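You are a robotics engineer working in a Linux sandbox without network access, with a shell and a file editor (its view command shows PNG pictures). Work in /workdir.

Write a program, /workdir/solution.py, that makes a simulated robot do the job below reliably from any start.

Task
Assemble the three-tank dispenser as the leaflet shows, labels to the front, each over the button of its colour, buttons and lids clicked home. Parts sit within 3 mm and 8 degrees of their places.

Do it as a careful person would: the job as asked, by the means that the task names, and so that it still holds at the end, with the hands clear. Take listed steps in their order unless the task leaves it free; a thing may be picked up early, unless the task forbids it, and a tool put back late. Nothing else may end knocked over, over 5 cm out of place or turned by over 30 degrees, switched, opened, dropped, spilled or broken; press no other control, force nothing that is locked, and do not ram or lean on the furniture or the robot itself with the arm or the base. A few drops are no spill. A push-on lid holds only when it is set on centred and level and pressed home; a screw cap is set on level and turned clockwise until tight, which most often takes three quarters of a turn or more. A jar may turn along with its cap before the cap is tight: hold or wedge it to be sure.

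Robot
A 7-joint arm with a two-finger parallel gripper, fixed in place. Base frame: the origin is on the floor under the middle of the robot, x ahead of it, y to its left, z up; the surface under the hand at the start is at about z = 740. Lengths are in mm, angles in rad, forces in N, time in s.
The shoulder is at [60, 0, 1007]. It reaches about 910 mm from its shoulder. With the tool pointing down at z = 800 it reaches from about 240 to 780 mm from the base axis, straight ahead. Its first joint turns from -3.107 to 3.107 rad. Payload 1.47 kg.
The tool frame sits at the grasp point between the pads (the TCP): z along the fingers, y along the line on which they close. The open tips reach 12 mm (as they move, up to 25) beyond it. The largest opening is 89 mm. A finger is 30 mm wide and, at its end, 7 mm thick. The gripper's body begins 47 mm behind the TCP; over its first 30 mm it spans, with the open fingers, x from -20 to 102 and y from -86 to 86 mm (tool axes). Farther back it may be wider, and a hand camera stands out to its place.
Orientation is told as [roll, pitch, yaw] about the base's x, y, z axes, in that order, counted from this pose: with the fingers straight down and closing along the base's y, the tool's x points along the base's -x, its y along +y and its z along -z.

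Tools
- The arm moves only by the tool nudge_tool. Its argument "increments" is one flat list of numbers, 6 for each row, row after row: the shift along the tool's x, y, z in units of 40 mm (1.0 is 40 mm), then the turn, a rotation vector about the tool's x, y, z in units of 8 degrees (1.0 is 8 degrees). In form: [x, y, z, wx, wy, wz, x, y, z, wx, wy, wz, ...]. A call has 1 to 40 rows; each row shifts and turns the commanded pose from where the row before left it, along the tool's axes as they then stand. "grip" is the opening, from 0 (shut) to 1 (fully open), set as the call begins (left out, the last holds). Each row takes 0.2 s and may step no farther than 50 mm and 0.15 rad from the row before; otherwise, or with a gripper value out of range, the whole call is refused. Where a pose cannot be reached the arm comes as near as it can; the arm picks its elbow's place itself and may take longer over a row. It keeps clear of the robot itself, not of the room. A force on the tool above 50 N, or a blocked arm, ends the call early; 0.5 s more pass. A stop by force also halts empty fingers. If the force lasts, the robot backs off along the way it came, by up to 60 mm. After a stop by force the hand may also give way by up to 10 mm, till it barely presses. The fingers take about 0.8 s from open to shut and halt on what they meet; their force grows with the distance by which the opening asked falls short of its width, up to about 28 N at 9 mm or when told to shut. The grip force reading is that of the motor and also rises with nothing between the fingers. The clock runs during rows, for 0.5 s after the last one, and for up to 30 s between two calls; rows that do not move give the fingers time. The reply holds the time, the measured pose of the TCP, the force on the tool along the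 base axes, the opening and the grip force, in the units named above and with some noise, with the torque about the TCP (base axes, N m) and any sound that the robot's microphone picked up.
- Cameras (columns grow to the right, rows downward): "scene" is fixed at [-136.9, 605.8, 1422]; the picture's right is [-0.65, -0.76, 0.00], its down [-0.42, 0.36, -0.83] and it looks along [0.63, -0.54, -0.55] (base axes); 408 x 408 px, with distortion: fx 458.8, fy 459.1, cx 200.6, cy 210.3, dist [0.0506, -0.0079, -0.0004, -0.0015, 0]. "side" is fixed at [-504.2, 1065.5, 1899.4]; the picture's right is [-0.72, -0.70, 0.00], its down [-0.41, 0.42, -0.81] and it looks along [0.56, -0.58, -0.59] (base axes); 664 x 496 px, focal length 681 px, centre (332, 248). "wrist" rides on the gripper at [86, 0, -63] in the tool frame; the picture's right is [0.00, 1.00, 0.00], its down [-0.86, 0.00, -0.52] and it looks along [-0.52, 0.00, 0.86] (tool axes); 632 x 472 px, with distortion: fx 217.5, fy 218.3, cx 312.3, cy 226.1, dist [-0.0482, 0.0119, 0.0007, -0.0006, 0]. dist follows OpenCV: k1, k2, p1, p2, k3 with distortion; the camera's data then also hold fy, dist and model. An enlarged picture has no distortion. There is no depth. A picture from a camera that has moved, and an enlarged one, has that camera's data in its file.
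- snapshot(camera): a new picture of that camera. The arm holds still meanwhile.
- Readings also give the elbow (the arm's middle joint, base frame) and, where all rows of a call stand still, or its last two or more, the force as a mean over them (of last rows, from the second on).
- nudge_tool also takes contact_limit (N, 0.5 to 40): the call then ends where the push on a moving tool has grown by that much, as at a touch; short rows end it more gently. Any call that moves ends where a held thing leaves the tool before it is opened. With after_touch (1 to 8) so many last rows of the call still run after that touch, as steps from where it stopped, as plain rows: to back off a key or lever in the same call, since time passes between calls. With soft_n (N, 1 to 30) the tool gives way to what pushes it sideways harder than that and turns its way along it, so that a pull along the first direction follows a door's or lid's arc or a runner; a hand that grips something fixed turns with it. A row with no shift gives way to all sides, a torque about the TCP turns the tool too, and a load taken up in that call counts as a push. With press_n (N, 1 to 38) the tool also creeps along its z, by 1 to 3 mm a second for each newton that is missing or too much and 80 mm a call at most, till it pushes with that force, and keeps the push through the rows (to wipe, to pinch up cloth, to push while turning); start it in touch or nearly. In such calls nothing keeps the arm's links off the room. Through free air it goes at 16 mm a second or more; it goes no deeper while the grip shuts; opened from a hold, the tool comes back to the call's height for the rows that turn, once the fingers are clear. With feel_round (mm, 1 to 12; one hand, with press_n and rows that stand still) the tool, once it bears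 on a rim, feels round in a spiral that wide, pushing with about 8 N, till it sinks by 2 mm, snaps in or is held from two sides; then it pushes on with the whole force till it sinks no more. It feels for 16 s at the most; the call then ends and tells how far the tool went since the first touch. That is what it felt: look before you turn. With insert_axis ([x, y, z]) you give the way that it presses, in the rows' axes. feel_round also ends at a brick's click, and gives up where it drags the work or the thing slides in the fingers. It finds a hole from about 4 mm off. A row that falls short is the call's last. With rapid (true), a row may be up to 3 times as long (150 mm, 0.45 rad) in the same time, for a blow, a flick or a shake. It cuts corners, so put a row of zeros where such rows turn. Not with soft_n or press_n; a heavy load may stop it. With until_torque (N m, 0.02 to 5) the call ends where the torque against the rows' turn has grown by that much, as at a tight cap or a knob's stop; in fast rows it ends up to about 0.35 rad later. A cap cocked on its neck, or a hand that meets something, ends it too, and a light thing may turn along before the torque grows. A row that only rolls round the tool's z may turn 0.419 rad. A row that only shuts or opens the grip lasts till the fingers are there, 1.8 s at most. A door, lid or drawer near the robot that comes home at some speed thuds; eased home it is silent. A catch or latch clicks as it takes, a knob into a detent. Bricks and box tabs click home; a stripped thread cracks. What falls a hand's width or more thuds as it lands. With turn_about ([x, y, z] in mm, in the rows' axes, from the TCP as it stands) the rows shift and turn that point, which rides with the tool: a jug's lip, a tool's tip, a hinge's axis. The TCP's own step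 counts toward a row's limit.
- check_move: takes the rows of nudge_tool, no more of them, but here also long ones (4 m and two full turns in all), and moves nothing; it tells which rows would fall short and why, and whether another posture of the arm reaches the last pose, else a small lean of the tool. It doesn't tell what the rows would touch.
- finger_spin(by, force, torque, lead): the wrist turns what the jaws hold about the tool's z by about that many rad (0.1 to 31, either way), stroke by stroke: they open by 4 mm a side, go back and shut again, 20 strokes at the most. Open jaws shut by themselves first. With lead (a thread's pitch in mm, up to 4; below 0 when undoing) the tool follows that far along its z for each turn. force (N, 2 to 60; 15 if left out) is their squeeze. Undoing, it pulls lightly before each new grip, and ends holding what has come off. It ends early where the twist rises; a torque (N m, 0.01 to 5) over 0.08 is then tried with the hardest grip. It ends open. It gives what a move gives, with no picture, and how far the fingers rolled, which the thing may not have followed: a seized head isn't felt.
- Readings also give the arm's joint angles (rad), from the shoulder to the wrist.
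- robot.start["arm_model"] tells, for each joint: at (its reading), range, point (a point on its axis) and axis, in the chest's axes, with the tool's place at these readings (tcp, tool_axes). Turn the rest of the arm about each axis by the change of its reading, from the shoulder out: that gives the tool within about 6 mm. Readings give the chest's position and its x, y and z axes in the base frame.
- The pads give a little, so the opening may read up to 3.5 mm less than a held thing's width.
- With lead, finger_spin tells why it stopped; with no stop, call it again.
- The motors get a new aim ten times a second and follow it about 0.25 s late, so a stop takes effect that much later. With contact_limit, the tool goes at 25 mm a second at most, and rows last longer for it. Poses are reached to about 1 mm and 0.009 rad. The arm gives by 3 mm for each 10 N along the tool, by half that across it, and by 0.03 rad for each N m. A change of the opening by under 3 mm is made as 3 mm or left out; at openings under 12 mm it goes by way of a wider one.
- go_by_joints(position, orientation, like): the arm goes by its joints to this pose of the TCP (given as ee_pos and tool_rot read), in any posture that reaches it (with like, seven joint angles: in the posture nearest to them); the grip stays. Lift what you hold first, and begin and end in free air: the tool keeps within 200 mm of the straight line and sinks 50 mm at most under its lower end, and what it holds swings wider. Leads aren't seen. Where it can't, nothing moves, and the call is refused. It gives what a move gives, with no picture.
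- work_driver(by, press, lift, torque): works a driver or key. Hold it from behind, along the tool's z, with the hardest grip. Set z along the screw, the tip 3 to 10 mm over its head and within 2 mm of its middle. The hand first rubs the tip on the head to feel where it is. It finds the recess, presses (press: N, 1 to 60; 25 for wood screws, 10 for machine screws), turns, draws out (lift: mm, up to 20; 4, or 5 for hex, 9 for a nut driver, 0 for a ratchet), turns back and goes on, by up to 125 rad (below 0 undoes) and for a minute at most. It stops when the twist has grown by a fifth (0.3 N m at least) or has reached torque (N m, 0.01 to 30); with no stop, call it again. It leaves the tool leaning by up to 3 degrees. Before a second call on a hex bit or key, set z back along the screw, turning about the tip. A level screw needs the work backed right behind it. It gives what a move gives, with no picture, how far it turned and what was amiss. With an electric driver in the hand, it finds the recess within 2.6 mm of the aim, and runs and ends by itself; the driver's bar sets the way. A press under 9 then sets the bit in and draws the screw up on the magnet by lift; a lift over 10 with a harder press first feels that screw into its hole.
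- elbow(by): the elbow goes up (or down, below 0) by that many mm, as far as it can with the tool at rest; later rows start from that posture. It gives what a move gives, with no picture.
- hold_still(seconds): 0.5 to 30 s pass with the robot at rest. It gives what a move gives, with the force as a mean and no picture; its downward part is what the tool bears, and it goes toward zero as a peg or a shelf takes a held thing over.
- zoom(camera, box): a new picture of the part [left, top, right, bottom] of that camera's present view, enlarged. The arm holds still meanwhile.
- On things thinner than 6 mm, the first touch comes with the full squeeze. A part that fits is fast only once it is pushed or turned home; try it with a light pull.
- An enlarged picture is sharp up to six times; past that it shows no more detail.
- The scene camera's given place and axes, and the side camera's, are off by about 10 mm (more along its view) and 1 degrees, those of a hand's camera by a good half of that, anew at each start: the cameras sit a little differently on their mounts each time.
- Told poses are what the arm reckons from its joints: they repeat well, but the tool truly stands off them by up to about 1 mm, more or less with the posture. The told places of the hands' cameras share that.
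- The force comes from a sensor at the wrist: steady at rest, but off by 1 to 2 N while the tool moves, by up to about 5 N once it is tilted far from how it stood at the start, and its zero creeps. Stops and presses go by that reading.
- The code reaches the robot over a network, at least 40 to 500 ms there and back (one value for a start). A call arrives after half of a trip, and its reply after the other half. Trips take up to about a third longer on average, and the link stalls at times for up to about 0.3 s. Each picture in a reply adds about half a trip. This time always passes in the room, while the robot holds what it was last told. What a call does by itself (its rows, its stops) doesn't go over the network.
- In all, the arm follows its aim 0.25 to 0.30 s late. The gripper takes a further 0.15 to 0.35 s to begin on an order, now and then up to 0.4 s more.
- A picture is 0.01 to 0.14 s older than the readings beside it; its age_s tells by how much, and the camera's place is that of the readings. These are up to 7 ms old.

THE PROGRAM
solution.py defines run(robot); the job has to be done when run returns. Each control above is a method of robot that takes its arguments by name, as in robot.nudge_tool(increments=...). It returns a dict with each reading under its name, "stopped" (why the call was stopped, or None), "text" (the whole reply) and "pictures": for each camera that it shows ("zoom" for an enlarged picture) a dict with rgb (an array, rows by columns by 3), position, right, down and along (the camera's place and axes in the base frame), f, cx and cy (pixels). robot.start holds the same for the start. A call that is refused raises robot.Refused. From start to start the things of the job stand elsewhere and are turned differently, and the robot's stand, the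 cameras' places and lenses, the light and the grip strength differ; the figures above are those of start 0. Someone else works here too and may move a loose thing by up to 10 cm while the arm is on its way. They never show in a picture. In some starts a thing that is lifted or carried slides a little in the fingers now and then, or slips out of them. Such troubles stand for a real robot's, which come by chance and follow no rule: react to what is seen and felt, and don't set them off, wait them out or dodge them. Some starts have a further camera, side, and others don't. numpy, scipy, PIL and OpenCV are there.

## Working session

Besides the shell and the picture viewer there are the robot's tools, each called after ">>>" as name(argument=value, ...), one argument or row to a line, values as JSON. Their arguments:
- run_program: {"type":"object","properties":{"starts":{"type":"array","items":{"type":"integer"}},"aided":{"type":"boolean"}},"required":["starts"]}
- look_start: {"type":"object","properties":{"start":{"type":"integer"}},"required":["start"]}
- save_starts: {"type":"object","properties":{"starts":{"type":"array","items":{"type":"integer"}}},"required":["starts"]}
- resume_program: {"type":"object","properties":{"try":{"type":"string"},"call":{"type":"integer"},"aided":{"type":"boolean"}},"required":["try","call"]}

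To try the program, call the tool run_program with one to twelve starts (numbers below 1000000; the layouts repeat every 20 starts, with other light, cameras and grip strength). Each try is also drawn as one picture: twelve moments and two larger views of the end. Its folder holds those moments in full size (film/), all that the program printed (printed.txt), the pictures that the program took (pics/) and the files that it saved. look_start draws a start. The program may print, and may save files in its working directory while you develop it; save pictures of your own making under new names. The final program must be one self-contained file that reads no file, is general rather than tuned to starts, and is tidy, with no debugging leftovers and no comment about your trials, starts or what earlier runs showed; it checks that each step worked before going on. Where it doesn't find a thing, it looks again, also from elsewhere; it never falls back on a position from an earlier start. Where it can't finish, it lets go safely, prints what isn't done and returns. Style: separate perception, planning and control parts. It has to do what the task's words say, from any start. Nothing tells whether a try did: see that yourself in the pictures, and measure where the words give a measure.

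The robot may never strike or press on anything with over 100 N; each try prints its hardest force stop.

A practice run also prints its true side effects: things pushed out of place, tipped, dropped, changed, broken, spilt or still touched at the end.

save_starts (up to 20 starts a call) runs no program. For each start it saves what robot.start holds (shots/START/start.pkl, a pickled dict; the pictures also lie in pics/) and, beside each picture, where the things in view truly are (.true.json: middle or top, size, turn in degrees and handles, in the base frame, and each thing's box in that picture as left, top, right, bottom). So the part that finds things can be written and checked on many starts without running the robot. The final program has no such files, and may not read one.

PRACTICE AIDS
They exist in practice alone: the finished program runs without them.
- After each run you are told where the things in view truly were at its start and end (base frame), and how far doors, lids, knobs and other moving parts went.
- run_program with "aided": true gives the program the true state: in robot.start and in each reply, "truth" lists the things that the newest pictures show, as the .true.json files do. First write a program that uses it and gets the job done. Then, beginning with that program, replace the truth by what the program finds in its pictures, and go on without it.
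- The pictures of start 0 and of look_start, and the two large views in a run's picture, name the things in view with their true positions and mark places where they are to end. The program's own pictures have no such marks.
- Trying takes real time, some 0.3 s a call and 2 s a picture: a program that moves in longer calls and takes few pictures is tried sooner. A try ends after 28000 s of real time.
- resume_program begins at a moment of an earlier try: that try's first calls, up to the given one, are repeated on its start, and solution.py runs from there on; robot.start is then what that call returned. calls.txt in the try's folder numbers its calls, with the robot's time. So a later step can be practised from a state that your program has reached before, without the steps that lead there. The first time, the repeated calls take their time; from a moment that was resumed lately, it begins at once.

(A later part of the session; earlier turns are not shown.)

```bash
cd /workdir && wc -l src/*.py tools/* && cat src/00_head.py src/10_geometry.py src/20_shapes.py
```

```text
    18 src/00_head.py
   132 src/10_geometry.py
   122 src/20_shapes.py
   320 src/30_vision.py
   415 src/40_scene.py
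   565 src/50_planning.py
   173 src/60_control.py
   225 src/65_worker.py
   408 src/70_job.py
     3 tools/build.sh
     9 tools/c1.py
    21 tools/c2.py
    32 tools/det.py
   100 tools/dev.py
    70 tools/devlog.py
    17 tools/g1.py
    37 tools/g2.py
    32 tools/g3.py
    32 tools/g4.py
    11 tools/h1.py
    16 tools/hold.py
    15 tools/insp.py
    46 tools/kin0.py
    13 tools/lg.py
    50 tools/lib0.py
    18 tools/m1.py
    13 tools/mont.py
     1 tools/mount0.npy
     1 tools/mount1.npy
     2 tools/mount2.npy
     3 tools/ok.py
    33 tools/plan.py
    12 tools/pm.py
     7 tools/post.py
    10 tools/slides.py
    13 tools/stats.py
     6 tools/sub.py
    17 tools/sum.py
    37 tools/t1.py
    16 tools/tt.py
    15 tools/v1.py
    11 tools/v2.py
    53 tools/x1.py
     6 tools/x2.py
    24 tools/x3.py
  3180 total
"""Assembles the three-tank dispenser: tray, buttons, valves, seal rings, tanks and lids.

Parts of this file: geometry and shapes, perception, planning, control, and the job itself.
Lengths are in mm, angles in rad, forces in N. Poses are 4 x 4 matrices in the base frame.
"""
import contextlib
import copy
import functools
import itertools
from dataclasses import dataclass, field, replace

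import cv2
import numpy as np
from scipy import ndimage
from scipy.spatial import ConvexHull
from scipy.spatial.transform import Rotation


# ======================================================================================
# Geometry
# ======================================================================================

UP = np.array([0.0, 0.0, 1.0])
FINGERS_DOWN = np.diag([-1.0, 1.0, -1.0, 1.0])
deg = np.radians


def shift(x=0.0, y=0.0, z=0.0):
    pose = np.eye(4)
    pose[:3, 3] = x, y, z
    return pose


def turn(x=0.0, y=0.0, z=0.0):
    pose = np.eye(4)
    pose[:3, :3] = Rotation.from_rotvec([x, y, z]).as_matrix()
    return pose


def twist(six):
    return shift(*six[:3]) @ turn(*six[3:])


def untwist(pose):
    return np.r_[pose[:3, 3], Rotation.from_matrix(pose[:3, :3]).as_rotvec()]


def inverse(pose):
    back = np.eye(4)
    back[:3, :3] = pose[:3, :3].T
    back[:3, 3] = -pose[:3, :3].T @ pose[:3, 3]
    return back


def apply(pose, points):
    return np.asarray(points, float) @ pose[:3, :3].T + pose[:3, 3]


def adjoint(pose):
    """Carries a small twist from the pose's own axes into its parent's."""
    rot = pose[:3, :3]
    return np.block([[rot, np.cross(pose[:3, 3], rot.T).T], [np.zeros((3, 3)), rot]])


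def heading(pose, axis=0):
    return float(np.arctan2(pose[1, axis], pose[0, axis]))


def lean(pose):
    return float(np.arccos(np.clip(pose[2, 2], -1, 1)))


def wrap(angle, period=2 * np.pi):
    return (angle + period / 2) % period - period / 2


def apart(a, b):
    return float(np.linalg.norm(a[:3, 3] - b[:3, 3]))


def between(a, b, part):
    """The pose that lies this part of the way from a to b."""
    pose = a @ turn(*untwist(inverse(a) @ b)[3:] * part)
    pose[:3, 3] = a[:3, 3] + part * (b[:3, 3] - a[:3, 3])
    return pose


def hand_pose(point, yaw, tilt=0.0):
    """Fingers down, the camera behind them as seen along yaw; tilt swings the tips toward it."""
    return shift(*point) @ turn(z=yaw) @ turn(y=tilt) @ FINGERS_DOWN


class Piece:
    """A convex piece of a shape: the hull of some points, grown by a radius.

    A flat piece is only an outline on a face; a solid one also hides what lies behind it.
    """

    def __init__(self, points, radius=0.0, drawn=True):
        self.points, self.radius, self.drawn = np.asarray(points, float), radius, drawn
        self.solid = np.linalg.matrix_rank(self.points - self.points[0], 1e-6) == 3
        if self.solid:
            planes = ConvexHull(self.points).equations
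            self.planes = planes[np.unique(planes.round(4), axis=0, return_index=True)[1]]
            self.planes[:, 3] -= radius

    def depth(self, points):
        """About the distance of points from the piece; negative inside."""
        return (points @ self.planes[:, :3].T + self.planes[:, 3]).max(-1)

    def hides(self, eye, points, skin=0.35):
        """Tells which points the piece, less a thin skin, hides from the eye."""
        start = self.planes[:, :3] @ eye + self.planes[:, 3] + skin
        slope = (points - eye) @ self.planes[:, :3].T
        slope[np.abs(slope) < 1e-9] = 1e-9
        cut = -start / slope
        enter = np.where(slope < 0, cut, 0.0).max(1).clip(0)
        return enter < np.where(slope > 0, cut, 1.0).min(1).clip(None, 1)


def corners_of(shape):
    return np.concatenate([piece.points for piece in shape])


def middle_of(shape):
    corners = corners_of(shape)
    return (corners.min(0) + corners.max(0)) / 2


def box(xs, ys, zs, radius=0.0, **more):
    spans = [sorted({min(s) + radius, max(s) - radius}) for s in (xs, ys, zs)]
    return Piece(list(itertools.product(*spans)), radius, **more)


def lathe(profile, at=(0, 0, 0), axis=2, sides=32, **more):
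    """A round piece from (radius, height) pairs, about the z axis or the x axis."""
    angle = np.arange(sides) * 2 * np.pi / sides
    points = np.array([(r * np.cos(a), r * np.sin(a), h) for r, h in profile for a in angle])
    return Piece(np.roll(points, 1 if axis == 0 else 0, 1) + at, **more)


def slab(half_x, half_y, corner, heights, foot=0.0):
    """An upright prism on a rectangle with rounded corners, with a foot that tapers below it."""
    angle = (np.arange(4)[:, None] + np.linspace(0, 1, 5)).ravel() * np.pi / 2
    signs = np.repeat([(1, 1), (-1, 1), (-1, -1), (1, -1)], 5, 0)
    centres, rays = signs * (half_x - corner, half_y - corner), np.c_[np.cos(angle), np.sin(angle)]
    levels = [(corner, z) for z in heights] + ([(corner - foot, heights[0] - foot)] if foot else [])
    return Piece([(x, y, z) for radius, z in levels for x, y in centres + radius * rays])


# ======================================================================================
# Shapes of the hand, the housing and the parts
# ======================================================================================

FULL_GAP = 88.8


def finger_reach(gap):
    """How far the finger tips stand beyond the TCP at this opening."""
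    return float(np.sqrt(55.0 ** 2 - (gap / 2 - 9) ** 2) - 30.0)


def mirrored(rows):
    return [(x * a, y * b, z) for x, y, z in rows for a in (-1, 1) for b in (-1, 1)]


HAND_BODY = [
    Piece(mirrored([(19, 42, -47), (22, 51, -58), (36, 26, -148), (16, 48, -140), (30, 30, -95)])),
    lathe([(40, -148), (50, -260), (50, -315)], sides=12),
    box((-9, 9), (-55, 55), (-174, -156)),
    box((-57, -30), (-17, 17), (-126, -84)),
    Piece([(x, y, z) for x, z in ((77, -84), (100, -68), (112, -86), (88, -103)) for y in (-24, 24)]),
    Piece([(x, y, z) for x, z in ((34, -133), (34, -119), (80, -88), (86, -99)) for y in (-8, 8)])]


# The tips and pads of the fully open fingers, as the camera sees them.
FINGER_TIPS = [box((-x, x), (side * inner, side * outer), (-25, tip))
               for x, inner, outer, tip in ((15, 46.4, 52.45, 10.9), (14, 44.15, 46.4, 10.0)) for side in (-1, 1)]


@functools.lru_cache(maxsize=None)
def _fingers(gap):
    tip, half = finger_reach(gap), gap / 2
    swing = np.arccos((half - 9) / 55.0) - deg(31.5)
    knuckle = (35 + 55 * np.cos(swing), -93 + 55 * np.sin(swing))
    pad = [(15, 0, 0), (15, 5, 0), (8, 7, 0), (8, 14, 14), (15, 0, 38), (15, 7, 38), (8, 18, 42)]
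    link = [(15, half + 2, tip - 38), (9, half + 19, tip - 42), (15, 14, -55), (7, *knuckle),
            (7, knuckle[0] - 3, knuckle[1] - 9), (7, 48, -98)]
    pieces = []
    for side in (-1, 1):
        pieces += [Piece([(a * x, side * (half + y), tip - z) for x, y, z in pad for a in (-1, 1)]),
                   Piece([(a * x, side * y, z) for x, y, z in link for a in (-1, 1)])]
    return pieces


def hand_shape(gap):
    """The fingers, the gripper, its camera and the wrist, in the tool's axes."""
    return _fingers(round(min(max(gap, 0), FULL_GAP))) + HAND_BODY


# The housing's axes: on the table under the middle hole, x to the back, y to the left.
BAY_Y = (80.0, 0.0, -80.0)
PLATE_TOP, SHELF_TOP, WALL_TOP = 5.0, 98.0, 148.0
COLLAR_FRONT, COLLAR_Z, WALL_FRONT = -36.0, 84.0, 26.5


def _housing():
    pieces = [box((-84.6, 45.4), (-140, 140), (0, PLATE_TOP)),
              box((-21.8, WALL_FRONT), (-122, 122), (70, SHELF_TOP)),
              box((-21.8, WALL_FRONT), (-122, 122), (SHELF_TOP, SHELF_TOP)),
              box((WALL_FRONT, 36), (-122, 122), (PLATE_TOP, WALL_TOP), 1.0)]
    for side in (-1, 1):
        pieces += [box((-21.8, WALL_FRONT), (side * 112.3, side * 122), (PLATE_TOP, 70)),
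                   box((-49.2, WALL_FRONT), (side * 101.3, side * 112), (PLATE_TOP, 12), 0.8)]
    for y in BAY_Y:
        pieces += [lathe([(12.3, SHELF_TOP)], (0, y, 0)),
                   lathe([(12.5, COLLAR_FRONT), (12.5, -21.8)], (0, y, COLLAR_Z), 0),
                   lathe([(12.5, COLLAR_FRONT)], (0, y, COLLAR_Z), 0),
                   lathe([(8.7, COLLAR_FRONT)], (0, y, COLLAR_Z), 0)]
    return pieces


HOUSING = _housing()

# The leaflet's axes: the middle of the sheet's lower edge, x to the back. It leans on a foot.
SHEET_WIDTH, SHEET_LENGTH = 423.0, 302.5
SHEET = shift(z=4.0) @ turn(y=deg(14.3))
SHEET_PLAN = SHEET @ shift(0, -136, 47.5)   # its picture of the dispenser from above
SHEET_CORNERS = apply(SHEET, [(0, side * SHEET_WIDTH / 2, z) for side in (-1, 1) for z in (0, SHEET_LENGTH)])
LEAFLET = [Piece(SHEET_CORNERS),
           Piece([*SHEET_CORNERS, *SHEET_CORNERS + (8, 0, 0),
                  *box((0, 108), (-SHEET_WIDTH / 2, SHEET_WIDTH / 2), (0, 5)).points], drawn=False)]

LABEL = box((-25.1, -25.1), (-20.2, 20.2), (29.5, 62.3))

# A part's axes: under its middle as it stands in the dispenser, x to the back.
SHAPES = {
    "tray": [slab(45, 100, 9, (4.3, 16), foot=4.3), box((-75, -43.5), (-7, 7), (0, 24), 2.8),
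             slab(42.3, 97.3, 6.3, (16,))],
    "button": [box((-10, 10), (-13, 13), (0, 26), 4.0),
               lathe([(7, 10), (7, 20.5), (5.5, 22)], (0, 0, 13), 0)],
    "valve": [lathe([(10.3, 0), (12, 1.7), (12, 30)]), lathe([(18, 29.8), (18, 41.1), (17.3, 41.8)]),
              lathe([(6, 41.8), (6, 58.6), (4.6, 60)]), lathe([(4.6, 60)])],
    "ring": [lathe([(16, 0), (16, 8)]), lathe([(16, 8)]), lathe([(7.2, 8)])],
    "tank": [slab(25, 25, 4.6, (2.5, 90), foot=2.5), slab(25, 25, 4.6, (90,)), LABEL],
    "lid": [box((-21.2, 21.2), (-21.2, 21.2), (0, 7)), box((-25.5, 25.5), (-25.5, 25.5), (6.8, 10.9), 1.2),
            lathe([(7.9, 10.9), (9, 21.7), (8.1, 25)]), lathe([(8.1, 25)])]}

TRAY_FLOOR = 2.7
TANK_HOLE = [lathe([(6.5, 0)])]

# The tray with the room that there is in it.
OPEN_TRAY = [box((-45, 45), (-100, 100), (0, TRAY_FLOOR)), SHAPES["tray"][1],
             *(box((side * 42.3, side * 45), (-100, 100), (0, 16)) for side in (-1, 1)),
             *(box((-45, 45), (side * 97.3, side * 100), (0, 16)) for side in (-1, 1))]

# The tilts about its y axis at which a part can rest (0: as it stands in the dispenser), each with
# the turn about the vertical that leaves its shape as it is (0: any turn). Both are in degrees.
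RESTS = {"tray": {0: 360}, "button": {0: 360, -90: 90}, "valve": {0: 0, 78: 360}, "ring": {0: 0, 90: 180},
         "tank": {0: 90, 90: 360, 180: 90}, "lid": {0: 90, 141: 360, 180: 90}}


@functools.lru_cache(maxsize=None)
def resting(kind, tilt):
    """A part's pose at this tilt, in level axes on the surface under its middle."""
    if not tilt:
        return np.eye(4)
    pose = turn(y=deg(tilt))
    xs = apply(pose, corners_of(SHAPES[kind]))[:, 0]
    low = min(apply(pose, piece.points)[:, 2].min() - piece.radius for piece in SHAPES[kind])
    return shift(-(xs.min() + xs.max()) / 2, 0, -low) @ pose
```

```bash
cd /workdir && cat src/30_vision.py
```

```text
# ======================================================================================
# Perception: pictures, and fitting shapes to their edges
# ======================================================================================

CAMERA_IN_TOOL = np.array([[0.0, -0.85586, -0.51721, 86.2],
                           [1.0, 0.0, 0.0, 0.0],
                           [0.0, -0.51721, 0.85586, -63.9],
                           [0.0, 0.0, 0.0, 1.0]])
POSE_NOISE = np.array([0.3, 0.3, 0.3, 0.0008, 0.0008, 0.0008])
ROUGH_NOISE = np.array([2.0, 2.0, 2.0, 0.003, 0.003, 0.003])
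MOUNT_FREEDOM = np.array([6.0, 6.0, 10.0, 0.015, 0.015, 0.015])
FINE = (2, 1.5, 1, 0.7, 0.5, 0.4)   # how far edges are looked for, round by round, from close by
TABLE_HEIGHT = 740.0


class Rig:
    """A camera's told place on the tool, and the offset (mount) of its true place from the told one."""

    def __init__(self):
        self.place, self.mount, self._readings = CAMERA_IN_TOOL, np.eye(4), []

    def note(self, tool, camera):
        self._readings.append(untwist(inverse(tool @ CAMERA_IN_TOOL) @ camera))
        self.place = CAMERA_IN_TOOL @ twist(np.median(self._readings, 0))


class View:
    """An undistorted picture with its camera. For the wrist camera, the hand is masked out."""

    def __init__(self, picture, rig, tool=None, gap=None):
        self.f, self.centre = picture["f"], np.array([picture["cx"], picture["cy"]]) - 0.5
        self.told = np.eye(4)
        axes = np.stack([picture[k] for k in ("right", "down", "along")], 1)
        self.told[:3, :3] = Rotation.from_matrix(axes).as_matrix()
        self.told[:3, 3] = picture["position"]
        self.rig = rig
        self.rgb = np.ascontiguousarray(picture["rgb"][..., :3])
        self.size = np.array(self.rgb.shape[1::-1])
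        self.valid = np.ones(self.rgb.shape[:2], np.uint8)
        if np.any(picture.get("dist", 0)):
            ideal = np.array([[self.f, 0, self.centre[0]], [0, self.f, self.centre[1]], [0, 0, 1]])
            lens = ideal.copy()
            lens[1, 1] = picture.get("fy", self.f)
            maps = cv2.initUndistortRectifyMap(lens, np.array(picture["dist"], float), None, ideal,
                                               tuple(map(int, self.size)), cv2.CV_32FC1)
            self.rgb = cv2.remap(self.rgb, *maps, cv2.INTER_CUBIC)
            self.valid = cv2.remap(self.valid, *maps, cv2.INTER_NEAREST)
        if tool is not None:
            rig.note(tool, self.told)
            self.valid &= 1 - self.silhouette(hand_shape(gap), tool, grow=3.0)
        self._tones = None

    @property
    def camera(self):
        return self.told @ self.rig.mount

    @property
    def tool(self):
        return self.told @ inverse(self.rig.place)

    @property
    def tones(self):
        """Log brightness and two log colour ratios: shade changes only the first."""
        if self._tones is None:
            log = np.log(cv2.GaussianBlur(self.rgb.astype(np.float32), (0, 0), 0.9) + 12)
            ratios = np.dstack([log[..., 0] - log[..., 2],
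                                log[..., 1] - (log[..., 0] + log[..., 2]) / 2])
            self._tones = np.dstack([log.mean(2), cv2.GaussianBlur(ratios, (0, 0), 0.7)])
        return self._tones

    def without(self, placed):
        """The same view, with the outlines of some placed shapes masked out."""
        view = copy.copy(self)
        view.valid = self.valid.copy()
        for shape, pose in placed:
            others = [other for other in placed if other[0] is not shape or other[1] is not pose]
            for x, y in self.pixels(outline(self, shape, pose, others, 2.0)[0]).round().astype(int):
                cv2.circle(view.valid, (int(x), int(y)), 2, 0, -1)
        return view

    def with_hand(self):
        """The same view, without the hand masked out."""
        view = copy.copy(self)
        view.valid = np.ones_like(self.valid)
        return view

    def pixels(self, local):
        return self.f * local[..., :2] / np.maximum(local[..., 2:], 1.0) + self.centre

    def project(self, points):
        return self.pixels(apply(inverse(self.camera), points))

    def ground(self, pixels, height):
        """Where the rays through these pixels meet a level plane."""
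        rays = np.c_[(np.asarray(pixels) - self.centre) / self.f, np.ones(len(pixels))]
        rays = rays @ self.camera[:3, :3].T
        eye = self.camera[:3, 3]
        return eye + rays * (height - eye[2]) / np.minimum(rays[:, 2:], -0.05)

    def sees(self, pixels):
        return sample(self.valid, pixels, cv2.INTER_NEAREST, cv2.BORDER_CONSTANT) > 0

    def silhouette(self, shape, pose, grow=0.0):
        mask = np.zeros(self.rgb.shape[:2], np.uint8)
        to_camera = inverse(self.camera) @ pose
        for piece in shape:
            local = apply(to_camera, piece.points)
            if piece.solid and local[:, 2].max() > 5:
                local[:, 2] = local[:, 2].clip(5)
                rim = (piece.radius + grow) / local[:, None, 2:] * self.f * OCTAGON
                points = (self.pixels(local)[:, None] + rim).reshape(-1, 2).clip(-2e4, 2e4)
                hull = cv2.convexHull((points * 8).round().astype(np.int32))
                cv2.fillConvexPoly(mask, hull, 1, shift=3)
        return mask


OCTAGON = np.array([(np.cos(a), np.sin(a)) for a in np.arange(8) * np.pi / 4])


def sample(image, pixels, how=cv2.INTER_LINEAR, border=cv2.BORDER_REPLICATE):
    """Image values at an array of pixel places."""
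    flat = np.asarray(pixels, np.float32).reshape(-1, 2)
    padded = np.zeros((len(flat) // 512 + 1, 512, 2), np.float32)
    padded.reshape(-1, 2)[:len(flat)] = flat.clip(-3e4, 3e4)
    values = cv2.remap(image, padded, None, how, borderMode=border)
    return values.reshape(-1, *image.shape[2:])[:len(flat)].reshape(
        *np.shape(pixels)[:-1], *image.shape[2:])


def hidden(view, points, blockers):
    """Tells which points (base frame) lie behind any of the placed shapes."""
    behind = np.zeros(len(points), bool)
    for shape, pose in blockers:
        back = inverse(pose)
        eye, local = apply(back, view.camera[:3, 3]), apply(back, points)
        for piece in shape:
            if piece.solid:
                behind |= piece.hides(eye, local)
    return behind


def outline(view, shape, pose, blockers=(), spacing=6.0):
    """Visible points on the outlines of a shape's pieces, in the camera's axes, with normals."""
    to_camera = inverse(view.camera) @ pose
    points, normals, owners = [], [], []
    for index, piece in enumerate(shape):
        local = apply(to_camera, piece.points)
        if not piece.drawn or local[:, 2].min() < 15:
            continue
        flat = view.pixels(local)
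        ring = cv2.convexHull(flat.astype(np.float32), returnPoints=False).ravel()
        ring = np.r_[ring, ring[0]]
        sides = np.diff(flat[ring], axis=0)
        ends = np.r_[0, np.cumsum(np.linalg.norm(sides, axis=1))]
        along = np.arange(spacing / 2, ends[-1], spacing)
        side = np.searchsorted(ends, along) - 1
        first, second = local[ring[side]], local[ring[side + 1]]
        part = ((along - ends[side]) / (ends[side + 1] - ends[side]))[:, None]
        part = part * first[:, 2:] / (part * first[:, 2:] + (1 - part) * second[:, 2:])
        out = np.cross(second, first)
        out /= np.linalg.norm(out, axis=1, keepdims=True)
        points.append(first + part * (second - first) + piece.radius * out)
        normals.append(out[:, :2] / np.linalg.norm(out[:, :2], axis=1, keepdims=True))
        owners.append(np.full(len(side), index))
    if not points:
        return np.zeros((0, 3)), np.zeros((0, 2)), np.zeros(0, int)
    points, normals, owners = map(np.concatenate, (points, normals, owners))
    keep = view.sees(view.pixels(points))
    points, normals, owners = points[keep], normals[keep], owners[keep]
    placed = apply(view.camera, points)
    keep = ~hidden(view, placed, blockers)
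    for index, piece in enumerate(shape):
        keep &= (owners == index) | ~hidden(view, placed, [([piece], pose)])
    return points[keep], normals[keep], owners[keep]


def edge_profiles(view, pixels, normals, reach):
    """Edge strength (0 to 1) at each whole-pixel step along the normals."""
    steps = np.arange(-reach - 1, reach + 2)[None, :, None, None]
    across = np.array([-2.0, 0.0, 2.0])[None, None, :, None]
    tangents = normals[:, ::-1] * (1, -1)
    places = pixels[:, None, None] + steps * normals[:, None, None] + across * tangents[:, None, None]
    tones = sample(view.tones, places).mean(2)
    slope = np.linalg.norm((tones[:, 2:] - tones[:, :-2]) * (1.0, 1.5, 1.5), axis=2)
    return slope / (slope + 0.08)


def match_edges(view, points, normals, width):
    """For each outline point, the offset (px) of the likeliest edge near it, and its strength."""
    reach = int(2.5 * width) + 2
    strength = edge_profiles(view, view.pixels(points), normals, reach)
    middle = strength[:, 1:-1]
    peaks = (middle >= strength[:, :-2]) & (middle > strength[:, 2:])
    offsets = np.arange(1 - reach, reach)
    clear = (middle - 0.22).clip(0) * peaks
    best = np.argmax(clear * np.exp(-0.5 * (offsets / width) ** 2), 1)
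    rows = np.arange(len(points))
    low, top, high = (strength[rows, best + k] for k in range(3))
    fine = (0.5 * (low - high) / np.minimum(low - 2 * top + high, -1e-6)).clip(-0.5, 0.5)
    return offsets[best] + fine, (clear[rows, best] / 0.4).clip(0, 1)


def pixel_slopes(view, points, normals):
    """How far outline points move along their normals for a twist in the camera's axes."""
    depth = points[:, 2:]
    slope = np.c_[normals, -(normals * points[:, :2]).sum(1, keepdims=True) / depth] * view.f / depth
    return np.c_[slope, np.cross(points, slope)]


def view_equations(view, shape, pose, blockers, width, noise):
    """Normal equations for the shape's twist in one camera's axes, and how well it fits there."""
    points, normals, _ = outline(view, shape, pose, blockers)
    if len(points) < 8:
        return np.zeros((6, 6)), np.zeros(6), 0, 0.0
    width_px = max(width * view.f / np.median(points[:, 2]), 0.8)
    offset, strength = match_edges(view, points, normals, width_px)
    weight = strength * (1 - (offset / (2.5 * width_px + 0.5)) ** 2).clip(0) ** 2
    slopes = pixel_slopes(view, points, normals)
    scaled = slopes.T * weight / (1.0 + width_px) ** 2
    matrix, vector = scaled @ slopes, scaled @ offset
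    damp = np.linalg.inv(np.eye(6) + matrix * noise ** 2)
    return damp @ matrix, damp @ vector, len(points), weight.sum()


@dataclass
class Fit:
    pose: np.ndarray
    match: float
    points: int
    spread: np.ndarray


def fit_shape(views, shape, guess, freedom, widths, blockers=(), axes=None, noise=POSE_NOISE,
              finger_views=()):
    """Moves a shape from its guessed pose until its outlines lie on the pictures' edges.

    freedom: how far it may be off along and about each of the axes (its own by default).
    widths: how far (mm) edges are looked for, round by round.
    finger_views: views of the open fingers. With them, the shared mount is corrected too.
    """
    calibrate = bool(finger_views)
    axes = guess if axes is None else axes
    offset = inverse(axes) @ guess
    frame, rig = axes.copy(), views[0].rig
    prior = 1 / np.r_[freedom, MOUNT_FREEDOM if calibrate else np.full(6, 1e-7)].clip(1e-7) ** 2
    for width in widths:
        matrix = np.diag(prior)
        vector = -prior * np.r_[untwist(inverse(axes) @ frame), untwist(rig.mount) * calibrate]
        count = agree = 0
        for view in views:
            m, v, n, good = view_equations(view, shape, frame @ offset, blockers, width, noise)
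            chain = np.hstack([adjoint(inverse(view.camera) @ frame), -np.eye(6)])
            matrix += chain.T @ m @ chain
            vector += chain.T @ v
            count, agree = count + n, agree + good
        for view in finger_views:
            m, v, _, _ = view_equations(view, FINGER_TIPS, view.tool, (), 0.7 * width, POSE_NOISE)
            matrix[6:, 6:] += m
            vector[6:] -= v
        step = np.linalg.solve(matrix, vector)
        frame = frame @ twist(step[:6])
        if calibrate:
            rig.mount = rig.mount @ twist(step[6:])
    spread = np.sqrt(np.diag(np.linalg.inv(matrix))[:6])
    return Fit(frame @ offset, agree / max(count, 1), count, spread)


@functools.lru_cache(maxsize=8)
def tone_slopes(view, blur):
    """The slopes of a view's tones to the right and downward, at this blur."""
    tones = cv2.GaussianBlur(view.tones * np.float32((1.0, 1.5, 1.5)), (0, 0), blur)
    return [cv2.Sobel(tones, -1, 1 - k, k) for k in (0, 1)]


def edge_scores(view, points, normals, step):
    """The mean edge strength under each of several sets of outline points."""
    blur = 1.4 ** max(round(np.log(0.5 * step * view.f / np.median(points[..., 2])) / np.log(1.4)), -1)
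    pixels = view.pixels(points)
    slope = sum(sample(image, pixels) * normals[:, k:k + 1].astype(np.float32)
                for k, image in enumerate(tone_slopes(view, blur)))
    contrast = np.linalg.norm(slope, axis=-1) * np.hypot(blur, 1.2) * 0.3
    return (contrast / (contrast + 0.25) * view.sees(pixels)).mean(-1)


def search_shape(views, shape, guess, spans, step, yaws=(0.0,), blockers=(), axes=None):
    """Tries a shape on a grid of places round its guessed pose; gives the pose that fits best.

    The grid lies along the axes (the shape's own by default), and the yaws are about their z.
    """
    axes = guess if axes is None else axes
    steps = [np.arange(-(span // step), span // step + 1) * step for span in spans]
    offsets = np.array(list(itertools.product(*steps))) @ axes[:3, :3].T
    poses = [axes @ turn(z=yaw) @ inverse(axes) @ guess for yaw in yaws]
    scores = np.zeros((len(poses), len(offsets)))
    for (row, pose), view in itertools.product(enumerate(poses), views):
        points, normals, _ = outline(view, shape, pose, blockers)
        if len(points) >= 8:
            some = slice(None, None, len(points) // 200 + 1)
            moved = points[some] + (offsets @ view.camera[:3, :3])[:, None]
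            scores[row] += edge_scores(view, moved, normals[some], step) * min(len(points), 200)
    row, column = np.unravel_index(scores.argmax(), scores.shape)
    return shift(*offsets[column]) @ poses[row]


def find_mount(views, shape, guess):
    """Sets the shared mount roughly, so that views from several sides agree on a shape's place."""
    middle = corners_of(shape).mean(0)
    rows = [np.c_[np.eye(3), np.zeros((3, 3))] / 8, [[0, 0, 0, 0, 0, 1 / 4]]]
    values = [np.zeros(3), [TABLE_HEIGHT / 4]]
    for view in views:
        pose = search_shape([view], shape, guess, (21, 21, 18), 3.0)
        fit = fit_shape([view], shape, pose, (4, 4, 4, 0.01, 0.01, 0.02), (3, 2, 1.5, 1), noise=0.0)
        weight = max(fit.match - 0.35, 0.01) * 2
        rows.append(weight * np.c_[-view.camera[:3, :3], np.eye(3)])
        values.append(weight * (apply(fit.pose, middle) - guess[:3, :3] @ middle))
    solution = np.linalg.lstsq(np.vstack(rows), np.concatenate(values), rcond=None)[0]
    views[0].rig.mount = views[0].rig.mount @ shift(*solution[:3])
    return shift(*solution[3:] - guess[:3, 3]) @ guess
```

```bash
cd /workdir && cat src/40_scene.py
```

```text
# ======================================================================================
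# Perception: the table, the housing, the leaflet and the loose parts
# ======================================================================================

@dataclass
class Table:
    """The top's axes (x to the back, the origin under the robot) and its edges in them."""
    axes: np.ndarray
    low: np.ndarray
    high: np.ndarray

    @property
    def height(self):
        return self.axes[2, 3]

    def inside(self, points):
        """How far points lie within the edges."""
        flat = apply(inverse(self.axes), points)[..., :2]
        return np.minimum(flat - self.low, self.high - flat).min(-1)

    def grid(self, cell, height=0.0):
        """The middles of square cells over the top, in the base frame."""
        xs, ys = (np.arange(a, b, cell) for a, b in zip(self.low, self.high))
        return apply(self.axes, np.stack(np.meshgrid(xs, ys, [height], indexing="ij"), -1)[:, :, 0])


def wood_tone(views, table):
    """The tones of the warmest colour that covers much of this area."""
    tones = []
    for view in views:
        pixels = view.project(table.grid(12.0))
        tones.append(sample(view.tones, pixels)[view.sees(pixels)])
    tones = np.concatenate(tones)
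    counts, edges = np.histogram(tones[:, 1], 150, (-1, 2))
    counts = ndimage.gaussian_filter1d(counts.astype(float), 2.0)
    peaks = (counts == ndimage.maximum_filter1d(counts, 9)) & (counts > 0.006 * len(tones))
    warmest = edges[np.flatnonzero(peaks)[-1]] + 0.01
    return np.median(tones[np.abs(tones[:, 1] - warmest) < 0.06], 0)


def cover_of(tones, wood):
    """How sure it is (0 to 1) that tones belong to something other than wood, lit or in shade."""
    light, warm, green = np.moveaxis(tones - wood, -1, 0)
    warm = warm - 0.15 * light.clip(-0.8, 0)
    odd = np.maximum.reduce([-warm / 0.16, warm / 0.3, np.abs(green) / 0.08, -light / 1.3])
    return (2 * odd - 1.5).clip(0, 1).astype(np.float32)


def cover_map(view, wood):
    return cv2.morphologyEx(cover_of(view.tones, wood), cv2.MORPH_CLOSE, np.ones((5, 5)))


def colour(tones, wood):
    """How far tones lie from grey and from wood, and their hues."""
    warm, green = tones[..., 1] - wood[1] + 0.45, tones[..., 2] - wood[2] + 0.03
    return np.hypot(green, 0.4 * (warm - warm.clip(-0.2, 0.55))), np.arctan2(green, 0.6 * warm)


def main_hue(strength, hue):
    return float(np.angle((strength ** 3 * np.exp(1j * hue)).sum()))


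def tones_on(views, points, blockers):
    """What the views show at those of the points that they have in sight."""
    tones = [np.zeros((0, 3))]
    for view in views:
        pixels = view.project(points)
        tones.append(sample(view.tones, pixels)[view.sees(pixels) & ~hidden(view, points, blockers)])
    return np.concatenate(tones)


def inner_points(shape):
    return np.concatenate([piece.points + part * (piece.points.mean(0) - piece.points)
                           for piece in shape if piece.solid for part in (0.2, 0.35, 0.5)])


def find_table(groups, height):
    """The rectangle round the largest patch of wood; each group of views is from one camera."""
    area = Table(shift(z=height), np.array([-500.0, -1100.0]), np.array([1100.0, 1100.0]))
    cells = area.grid(4.0)
    seen = np.zeros(cells.shape[:2], np.uint8)
    for views in groups:
        wood = wood_tone(views, Table(area.axes, np.array([200.0, -500.0]), np.array([750.0, 500.0])))
        for view in views:
            pixels = view.project(cells)
            seen |= view.sees(pixels) & (sample(cover_map(view, wood), pixels) < 0.3)
    patches, _ = ndimage.label(ndimage.binary_opening(seen, iterations=4))
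    sizes = np.bincount(patches.ravel())[1:]
    points = cells[np.isin(patches, 1 + np.flatnonzero(sizes > 0.2 * sizes.max()))][:, :2]
    middle = points.mean(0)
    yaws = np.arctan2(middle[1], middle[0]) + deg(np.arange(-45, 45, 0.25))
    spans = np.ptp(points[ConvexHull(points).vertices] @ [np.cos(yaws), np.sin(yaws)], axis=0)
    axes = shift(z=height) @ turn(z=yaws[np.argmin(spans)])
    flat = points @ axes[:2, :2]
    return Table(axes, flat.min(0) - 3, flat.max(0) + 3)


class Survey:
    """Pictures from above, merged into maps of what stands on the table."""

    CELL = 2.0

    def __init__(self, views, table):
        self.views, self.table = views, table
        self.wood = wood_tone(views, table)
        self.covers = [cover_map(view, self.wood) for view in views]
        self.cells = table.grid(self.CELL)
        self.layer = functools.lru_cache(maxsize=None)(self._layer)

    def _layer(self, height):
        """How sure it is that each cell is filled at this height: no view sees wood through it."""
        filled = np.ones(self.cells.shape[:2], np.float32)
        for view, cover in zip(self.views, self.covers):
            pixels = view.project(self.cells + height * UP)
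            filled = np.minimum(filled, np.where(view.sees(pixels), sample(cover, pixels), 1))
        return filled

    def nearest(self, pose, count, blockers=()):
        """The views that have a place in sight from nearest by."""
        point = pose[None, :3, 3] + 8 * UP
        views = [view for view in self.views
                 if view.sees(view.project(point))[0] and not hidden(view, point, blockers)[0]]
        return sorted(views, key=lambda view: apart(view.camera, pose))[:count]

    def mean_over(self, image, inside, yaw, size):
        """For each cell, the image's mean over a region (told by a test) that is placed there."""
        steps = np.arange(-(size // self.CELL), size // self.CELL + 1) * self.CELL
        kernel = inside(np.stack(np.meshgrid(steps, steps, [0.0], indexing="ij"), -1)[:, :, 0]
                        @ turn(z=yaw)[:3, :3]).astype(np.float32)
        return cv2.filter2D(image, -1, kernel / kernel.sum(), borderType=cv2.BORDER_CONSTANT)

    def peaks(self, scores, yaws, count, least, spacing):
        """The poses with the best scores, one score map for each yaw."""
        best, which = np.max(scores, 0), np.argmax(scores, 0)
        found = []
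        while len(found) < count and best.max() > least:
            cell = np.unravel_index(best.argmax(), best.shape)
            yaw = heading(self.table.axes) + yaws[which[cell]]
            found.append((shift(*self.cells[cell]) @ turn(z=yaw), float(best[cell])))
            best[np.linalg.norm(self.cells - self.cells[cell], axis=2) < spacing] = -1
        return found

    def find_fixture(self, shape, xs, ys):
        """Fits a large shape where its footprint is filled, with wood before and beside it."""
        def within(grow):
            return lambda p: ((p[..., 0] > xs[0] - grow) & (p[..., 0] < xs[1])
                              & (p[..., 1] > ys[0] - grow) & (p[..., 1] < ys[1] + grow))
        floor, yaws = self.layer(2.0), deg(np.arange(-24, 25, 3))
        size = np.hypot(max(np.abs(xs)), max(np.abs(ys))) + 25
        scores = [self.mean_over(floor, within(0), yaw, size) * 2
                  - self.mean_over(floor, lambda p: within(14)(p) & ~within(2)(p), yaw, size) - 1
                  for yaw in yaws]
        for pose, _ in self.peaks(scores, yaws, 5, 0.2, 30):
            views = self.nearest(pose, 4)
            if not views:
                continue
            pose = search_shape(views, shape, pose, (16, 16, 24), 4.0, deg([-3, -1, 1, 3]))
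            fit = fit_shape(views, shape, pose, (8, 8, 8, 0, 0, 0.05), (4, 3, 3, 2, 2), noise=ROUGH_NOISE)
            if fit.match > 0.5:
                return fit.pose
        return None

    def find_housing(self):
        return self.find_fixture(HOUSING, (-84.6, 45.4), (-140, 140))

    def find_leaflet(self):
        return self.find_fixture(LEAFLET, (0, 60), (-SHEET_WIDTH / 2, SHEET_WIDTH / 2))

    def footprint(self, placed, height, grow=0.0):
        """Marks the cells that placed shapes fill at this height."""
        mask = np.zeros(self.cells.shape[:2], bool)
        for shape, pose in placed:
            reach = max(np.linalg.norm(piece.points, axis=1).max() for piece in shape) + grow + 5
            near = np.linalg.norm(self.cells - pose[:3, 3], axis=2) < reach
            mask[near] |= depth_in(shape, apply(inverse(pose), self.cells[near] + height * UP)) < grow
        return mask

    def guesses(self, kind, tilt, known):
        """Parts at the places where what fills the table looks most like their section."""
        shape, back = SHAPES[kind], inverse(resting(kind, tilt))
        height = apply(resting(kind, tilt), corners_of(shape))[:, 2].max() / 2 if tilt else SECTION_AT[kind]
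        layer = self.layer(height) * ~self.footprint(known, 2.0, 2.0) * ~self.footprint(known, height, 2.0)
        yaws = deg(np.arange(0, RESTS[kind][tilt] or 1, 5 if kind == "tray" else 15))
        size = np.linalg.norm(apply(resting(kind, tilt), corners_of(shape))[:, :2], axis=1).max() + 16

        def within(low, high):
            return lambda p: np.abs(depth_in(shape, apply(back, p + height * UP)) - (low + high) / 2) < (high - low) / 2
        scores = [self.mean_over(layer, within(-14, -0.5), yaw, size)
                  - 0.6 * self.mean_over(layer, within(3, 9), yaw, size) for yaw in yaws]
        return [lying(kind, ground, tilt) for ground, _ in self.peaks(scores, yaws, 12, 0.35, 24)]

    def find_parts(self, wanted, fixed, fallen):
        """Finds up to the wanted number of each kind on the table, the larger kinds first."""
        things = []
        for kind in filter(wanted.get, SECTION_AT):
            known, found = fixed + [thing.placed for thing in things], []
            for tilt in RESTS[kind] if fallen else [0]:
                period = RESTS[kind][tilt]
                yaws = turns(kind, 4 if kind == "tray" else period / 2 if period <= 90 else 21)
                if period == 360 and kind != "tray":
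                    yaws = np.r_[yaws, yaws + np.pi]
                found += [examine(self.nearest(guess.ground, 4, known), guess, self.wood, known, (6, 6, 0), yaws)
                          for guess in self.guesses(kind, tilt, known)]
            things += self.best_of(found, wanted[kind], known)
        return things

    def search_ledges(self, kind, count, ledges, known):
        """Finds parts by their edges alone, in some boxes (each as its axes and half sizes)."""
        masked, found = functools.lru_cache(maxsize=None)(lambda view: view.without(known)), []
        for axes, spans in ledges:
            tiles = np.ceil(np.array(spans[:2]) / 22).astype(int)
            halves = spans[:2] / tiles
            for cell, tilt in itertools.product(np.ndindex(*tiles), RESTS[kind]):
                ground = axes @ shift(*(2 * np.array(cell) + 1 - tiles) * halves)
                views = [masked(view) for view in self.nearest(ground @ shift(z=12), 4)]
                found.append(examine(views, lying(kind, ground, tilt), self.wood, known, (*halves + 2, spans[2]),
                                     turns(kind, RESTS[kind][tilt] / 2, 1.7), on_ledge=True))
        return self.best_of([thing for thing in found if thing and thing.match > 0.55], count, known)

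    def best_of(self, found, count, known):
        """The things that fit best, of those that are not in each other or in anything known."""
        taken = []
        for thing in sorted(filter(None, found), key=lambda thing: 0.05 * bool(thing.tilt) - thing.match):
            inner = apply(thing.pose, inner_points(SHAPES[thing.kind]))
            others = known + [(SHAPES[other.kind], other.pose) for other in taken]
            if len(taken) < count and self.table.inside(inner).min() > -10 and all(
                    np.mean(depth_in(shape, apply(inverse(pose), inner)) < 0) < 0.04 for shape, pose in others):
                taken.append(thing)
        return taken


# For each kind, the height at which its section is looked for.
SECTION_AT = {"tray": 6.0, "tank": 8.0, "lid": 8.0, "valve": 36.0, "button": 13.0, "ring": 4.0}


def depth_in(shape, points):
    return np.min([piece.depth(points) for piece in shape if piece.solid], 0)


@dataclass(eq=False)
class Thing:
    kind: str
    pose: np.ndarray
    hue: float = None
    tilt: int = 0
    match: float = 0.0

    @property
    def placed(self):
        return OPEN_TRAY if self.kind == "tray" else SHAPES[self.kind], self.pose

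    @property
    def corners(self):
        return apply(self.pose, corners_of(SHAPES[self.kind]))

    @property
    def ground(self):
        """Axes on the surface under it."""
        return self.pose @ inverse(resting(self.kind, self.tilt))

    def at(self, pose):
        return replace(self, pose=pose)


def lying(kind, ground, tilt):
    return Thing(kind, ground @ resting(kind, tilt), tilt=tilt)


def turns(kind, swing, coarse=1.0):
    """The turns to try on a part, up to a swing in degrees either way."""
    count = int(np.ceil(swing / coarse / (2 if kind == "tray" else 7)))
    return deg(np.linspace(-swing, swing, 2 * count + 1))


def examine(views, guess, wood, blockers, spans, yaws, on_ledge=False):
    """The part that the views show near a guessed one, or None. On a ledge it need not lie level."""
    if not views:
        return None
    shape = [piece for piece in SHAPES[guess.kind] if piece is not LABEL]
    guess = guess.at(search_shape(views, shape, guess.pose, spans, 3.0 if on_ledge else 2.0, yaws,
                                  () if on_ledge else blockers, guess.ground))
    freedom = (4, 4, 4 * on_ledge, 0.15 * on_ledge, 0.15 * on_ledge, 0.15 * (len(yaws) > 1))
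    widths = (3, 3, 2, 2, 1.5, 1, 1, 0.7) if on_ledge else (2, 1.5, 1, 1, 0.7)
    fit = fit_shape(views, shape, guess.pose, freedom, widths, blockers, guess.ground)
    return recognise(views, replace(guess, pose=fit.pose, match=fit.match * min(fit.points / 30, 1)), wood, blockers)


def recognise(views, thing, wood, blockers):
    """Gives back a fitted thing if its edges and its colour bear it out; else None."""
    kind, shape = thing.kind, SHAPES[thing.kind]
    tones = tones_on(views, apply(thing.pose, inner_points(shape[:1] if kind == "button" else shape)), blockers)
    if len(tones) < 10:
        return None
    strength, hue = colour(tones, wood)
    light = np.percentile(tones[:, 0], 25 if kind == "ring" else 50) - wood[0]
    thing.notes = (round(float(thing.match), 2), round(float(cover_of(tones, wood).mean()), 2), round(float(light), 2), round(float(np.median(strength)), 2))
    DEBUG.append(thing)
    if (thing.match < (0.35 if kind == "tank" else 0.45) or cover_of(tones, wood).mean() < 0.7
            or (np.median(strength) > 0.13) != (kind == "button") or (light > -0.3 if kind == "ring" else light < -1.0)):
        return None
    return replace(thing, hue=main_hue(strength, hue)) if kind == "button" else thing

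DEBUG = []

def find_in_fingers(view, held, blockers):
    """The pose of a held part, which may have slid and, if it hangs to one side, tipped; or None."""
    shape, before, pads = SHAPES[held.kind], view.tool @ held.pose, view.tool @ shift(z=15)
    lever = np.linalg.norm((apply(before, middle_of(shape)) - pads[:3, 3])[:2])
    swing = 24 if lever > 18 else 6
    slid = search_shape([view], shape, shift(z=-9) @ before, (13, 13, 0), 1.0, deg(np.arange(-swing, swing + 1, 3)),
                        blockers, shift(z=-9) @ pads @ turn(x=np.pi / 2))
    freedom = (1.5, 0.4, 1.5, 0.005, 0.04, 0.04 if held.kind == "lid" else 0.004)
    fit, other = (fit_shape([view], shape, guess, freedom, FINE, blockers, pads, 0.0) for guess in (before, slid))
    LOG("  hold", round(fit.match, 2), fit.points, SHOW(inverse(before) @ fit.pose), "| slid", round(other.match, 2), other.points, SHOW(inverse(before) @ other.pose), "SLID" * bool(other.match > fit.match + 0.07))
    fit = other if other.match > fit.match + 0.07 else fit
    return fit.pose if fit.points >= 28 and fit.match > (0.82 if held.kind == "button" else 0.55) else None


def hole_shown(views, tank, blockers):
    """How well the views that face a tank's base aslant show the hole in it; middling if none does."""
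    shown = []
    for view in views:
        eye = apply(inverse(tank.pose), view.camera[:3, 3])
        points, normals, _ = outline(view, TANK_HOLE, tank.pose, blockers, 2.0)
        if 0.35 < -eye[2] / np.linalg.norm(eye) < 0.97 and len(points) > 8:
            shown.append(match_edges(view, points, normals, 0.8 * view.f / np.linalg.norm(eye))[1].mean())
    LOG("  hole", tank.tilt, np.round(shown, 2).tolist())
    return np.median(shown or [0.25])


def right_end_up(views, tank, blockers):
    """A tank's outline hardly tells its ends apart, but the hole in its base does."""
    ground = tank.ground @ turn(z=np.pi * (tank.tilt == 90))
    other = replace(lying("tank", ground, 180 - tank.tilt), match=tank.match)
    return max(tank, other, key=lambda thing: hole_shown(views, thing, blockers) + 0.1 * (thing.tilt == 0))


def read_label(views, tank, wood, blockers):
    """The tank with its label to the front and with that label's hue.

    If the views show no label, it has no hue, and the side that they show worst is its front.
    """
    grid = np.array([(-25.0, y, z) for y in np.linspace(-17, 17, 9) for z in (32, 35, 38, 54, 57, 60)])
    sides = [tank.pose @ turn(z=quarter * np.pi / 2) for quarter in range(4)]
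    best, read, shown = 0.08, None, np.zeros(4)
    for view, (side, pose) in itertools.product(views, enumerate(sides)):
        eye = apply(inverse(pose), view.camera[:3, 3]) - grid.mean(0)
        facing = -eye[0] / np.linalg.norm(eye)
        strength, hue = colour(tones_on([view], apply(pose, grid), blockers), wood)
        shown[side] = max(shown[side], facing * len(strength))
        share = (strength > 0.11).sum() / len(grid)
        if share > 0.5 and share * facing > best:
            best, read = share * facing, replace(tank, pose=pose, hue=main_hue(strength, hue))
    return read or replace(tank, pose=sides[shown.argmin()], hue=None)


def read_leaflet(views, leaflet, wood, blockers):
    """The hues of the three bays, left to right, from the leaflet's view from above; or None."""
    ys, zs = np.arange(70, -70, -0.7), np.arange(-37, 38, 0.7)
    middle = leaflet @ SHEET_PLAN
    points = apply(middle, np.stack(np.meshgrid([-1.0], ys, zs, indexing="ij"), -1).reshape(-1, 3))
    tones = np.tile(wood, (len(points), 1))
    for view in sorted(views, key=lambda view: -(inverse(middle) @ view.camera)[0, 3] / apart(middle, view.camera) ** 2):
        pixels = view.project(points)
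        clear = view.sees(pixels) & ~hidden(view, points, blockers)
        tones[clear] = sample(view.tones, pixels)[clear]
    strength, hue = colour(tones.reshape(len(ys), len(zs), 3), wood)
    patches, count = ndimage.label(ndimage.binary_opening(strength > 0.12, iterations=3))
    if count != len(BAY_Y):
        return None
    return [main_hue(strength[patches == k], hue[patches == k]) for k in range(1, count + 1)]


@dataclass
class Scene:
    """What is known of the room."""
    table: Table
    housing: np.ndarray = None
    leaflet: np.ndarray = None
    wood: np.ndarray = None
    loose: list = field(default_factory=list)
    fitted: dict = field(default_factory=dict)   # by kind and bay

    def built(self, but=None):
        return [(HOUSING, self.housing)] + [thing.placed for key, thing in self.fitted.items() if key != but]

    def fixtures(self):
        """What the hand has to keep off. Whatever lies behind or beside the table counts as wall."""
        (front, right), (back, left) = self.table.low, self.table.high
        room = [box(xs, ys, (-50, 1500)) for xs, ys in (
            ((back + 3, back + 500), (right - 500, left + 500)),
            ((-500, back + 3), (right - 500, right - 10)), ((-500, back + 3), (left + 60, left + 500)))]
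        if self.leaflet is None:
            return [(room, self.table.axes), self.layer(SHEET_LENGTH + 5)]
        return [(room, self.table.axes), (LEAFLET, self.leaflet), *self.built()]

    def layer(self, height):
        """A block that covers the table up to this height."""
        return [box(*zip(self.table.low, self.table.high), (-50, height))], self.table.axes

    def everything(self, but=None):
        return [(LEAFLET, self.leaflet), *self.built(),
                *(thing.placed for thing in self.loose if thing is not but)]

    def changed(self, view, around, radius=200.0):
        """Tells whether a view shows bare wood where a loose thing near a point should be."""
        for thing in self.loose:
            tones = tones_on([view], apply(thing.pose, inner_points(SHAPES[thing.kind])), ())
            if (np.linalg.norm(thing.pose[:3, 3] - around) < radius and len(tones) > 20
                    and cover_of(tones, self.wood).mean() < 0.5):
                LOG("  gone", thing.kind, thing.pose[:3, 3], cover_of(tones, self.wood).mean())
                return True
        return False
```

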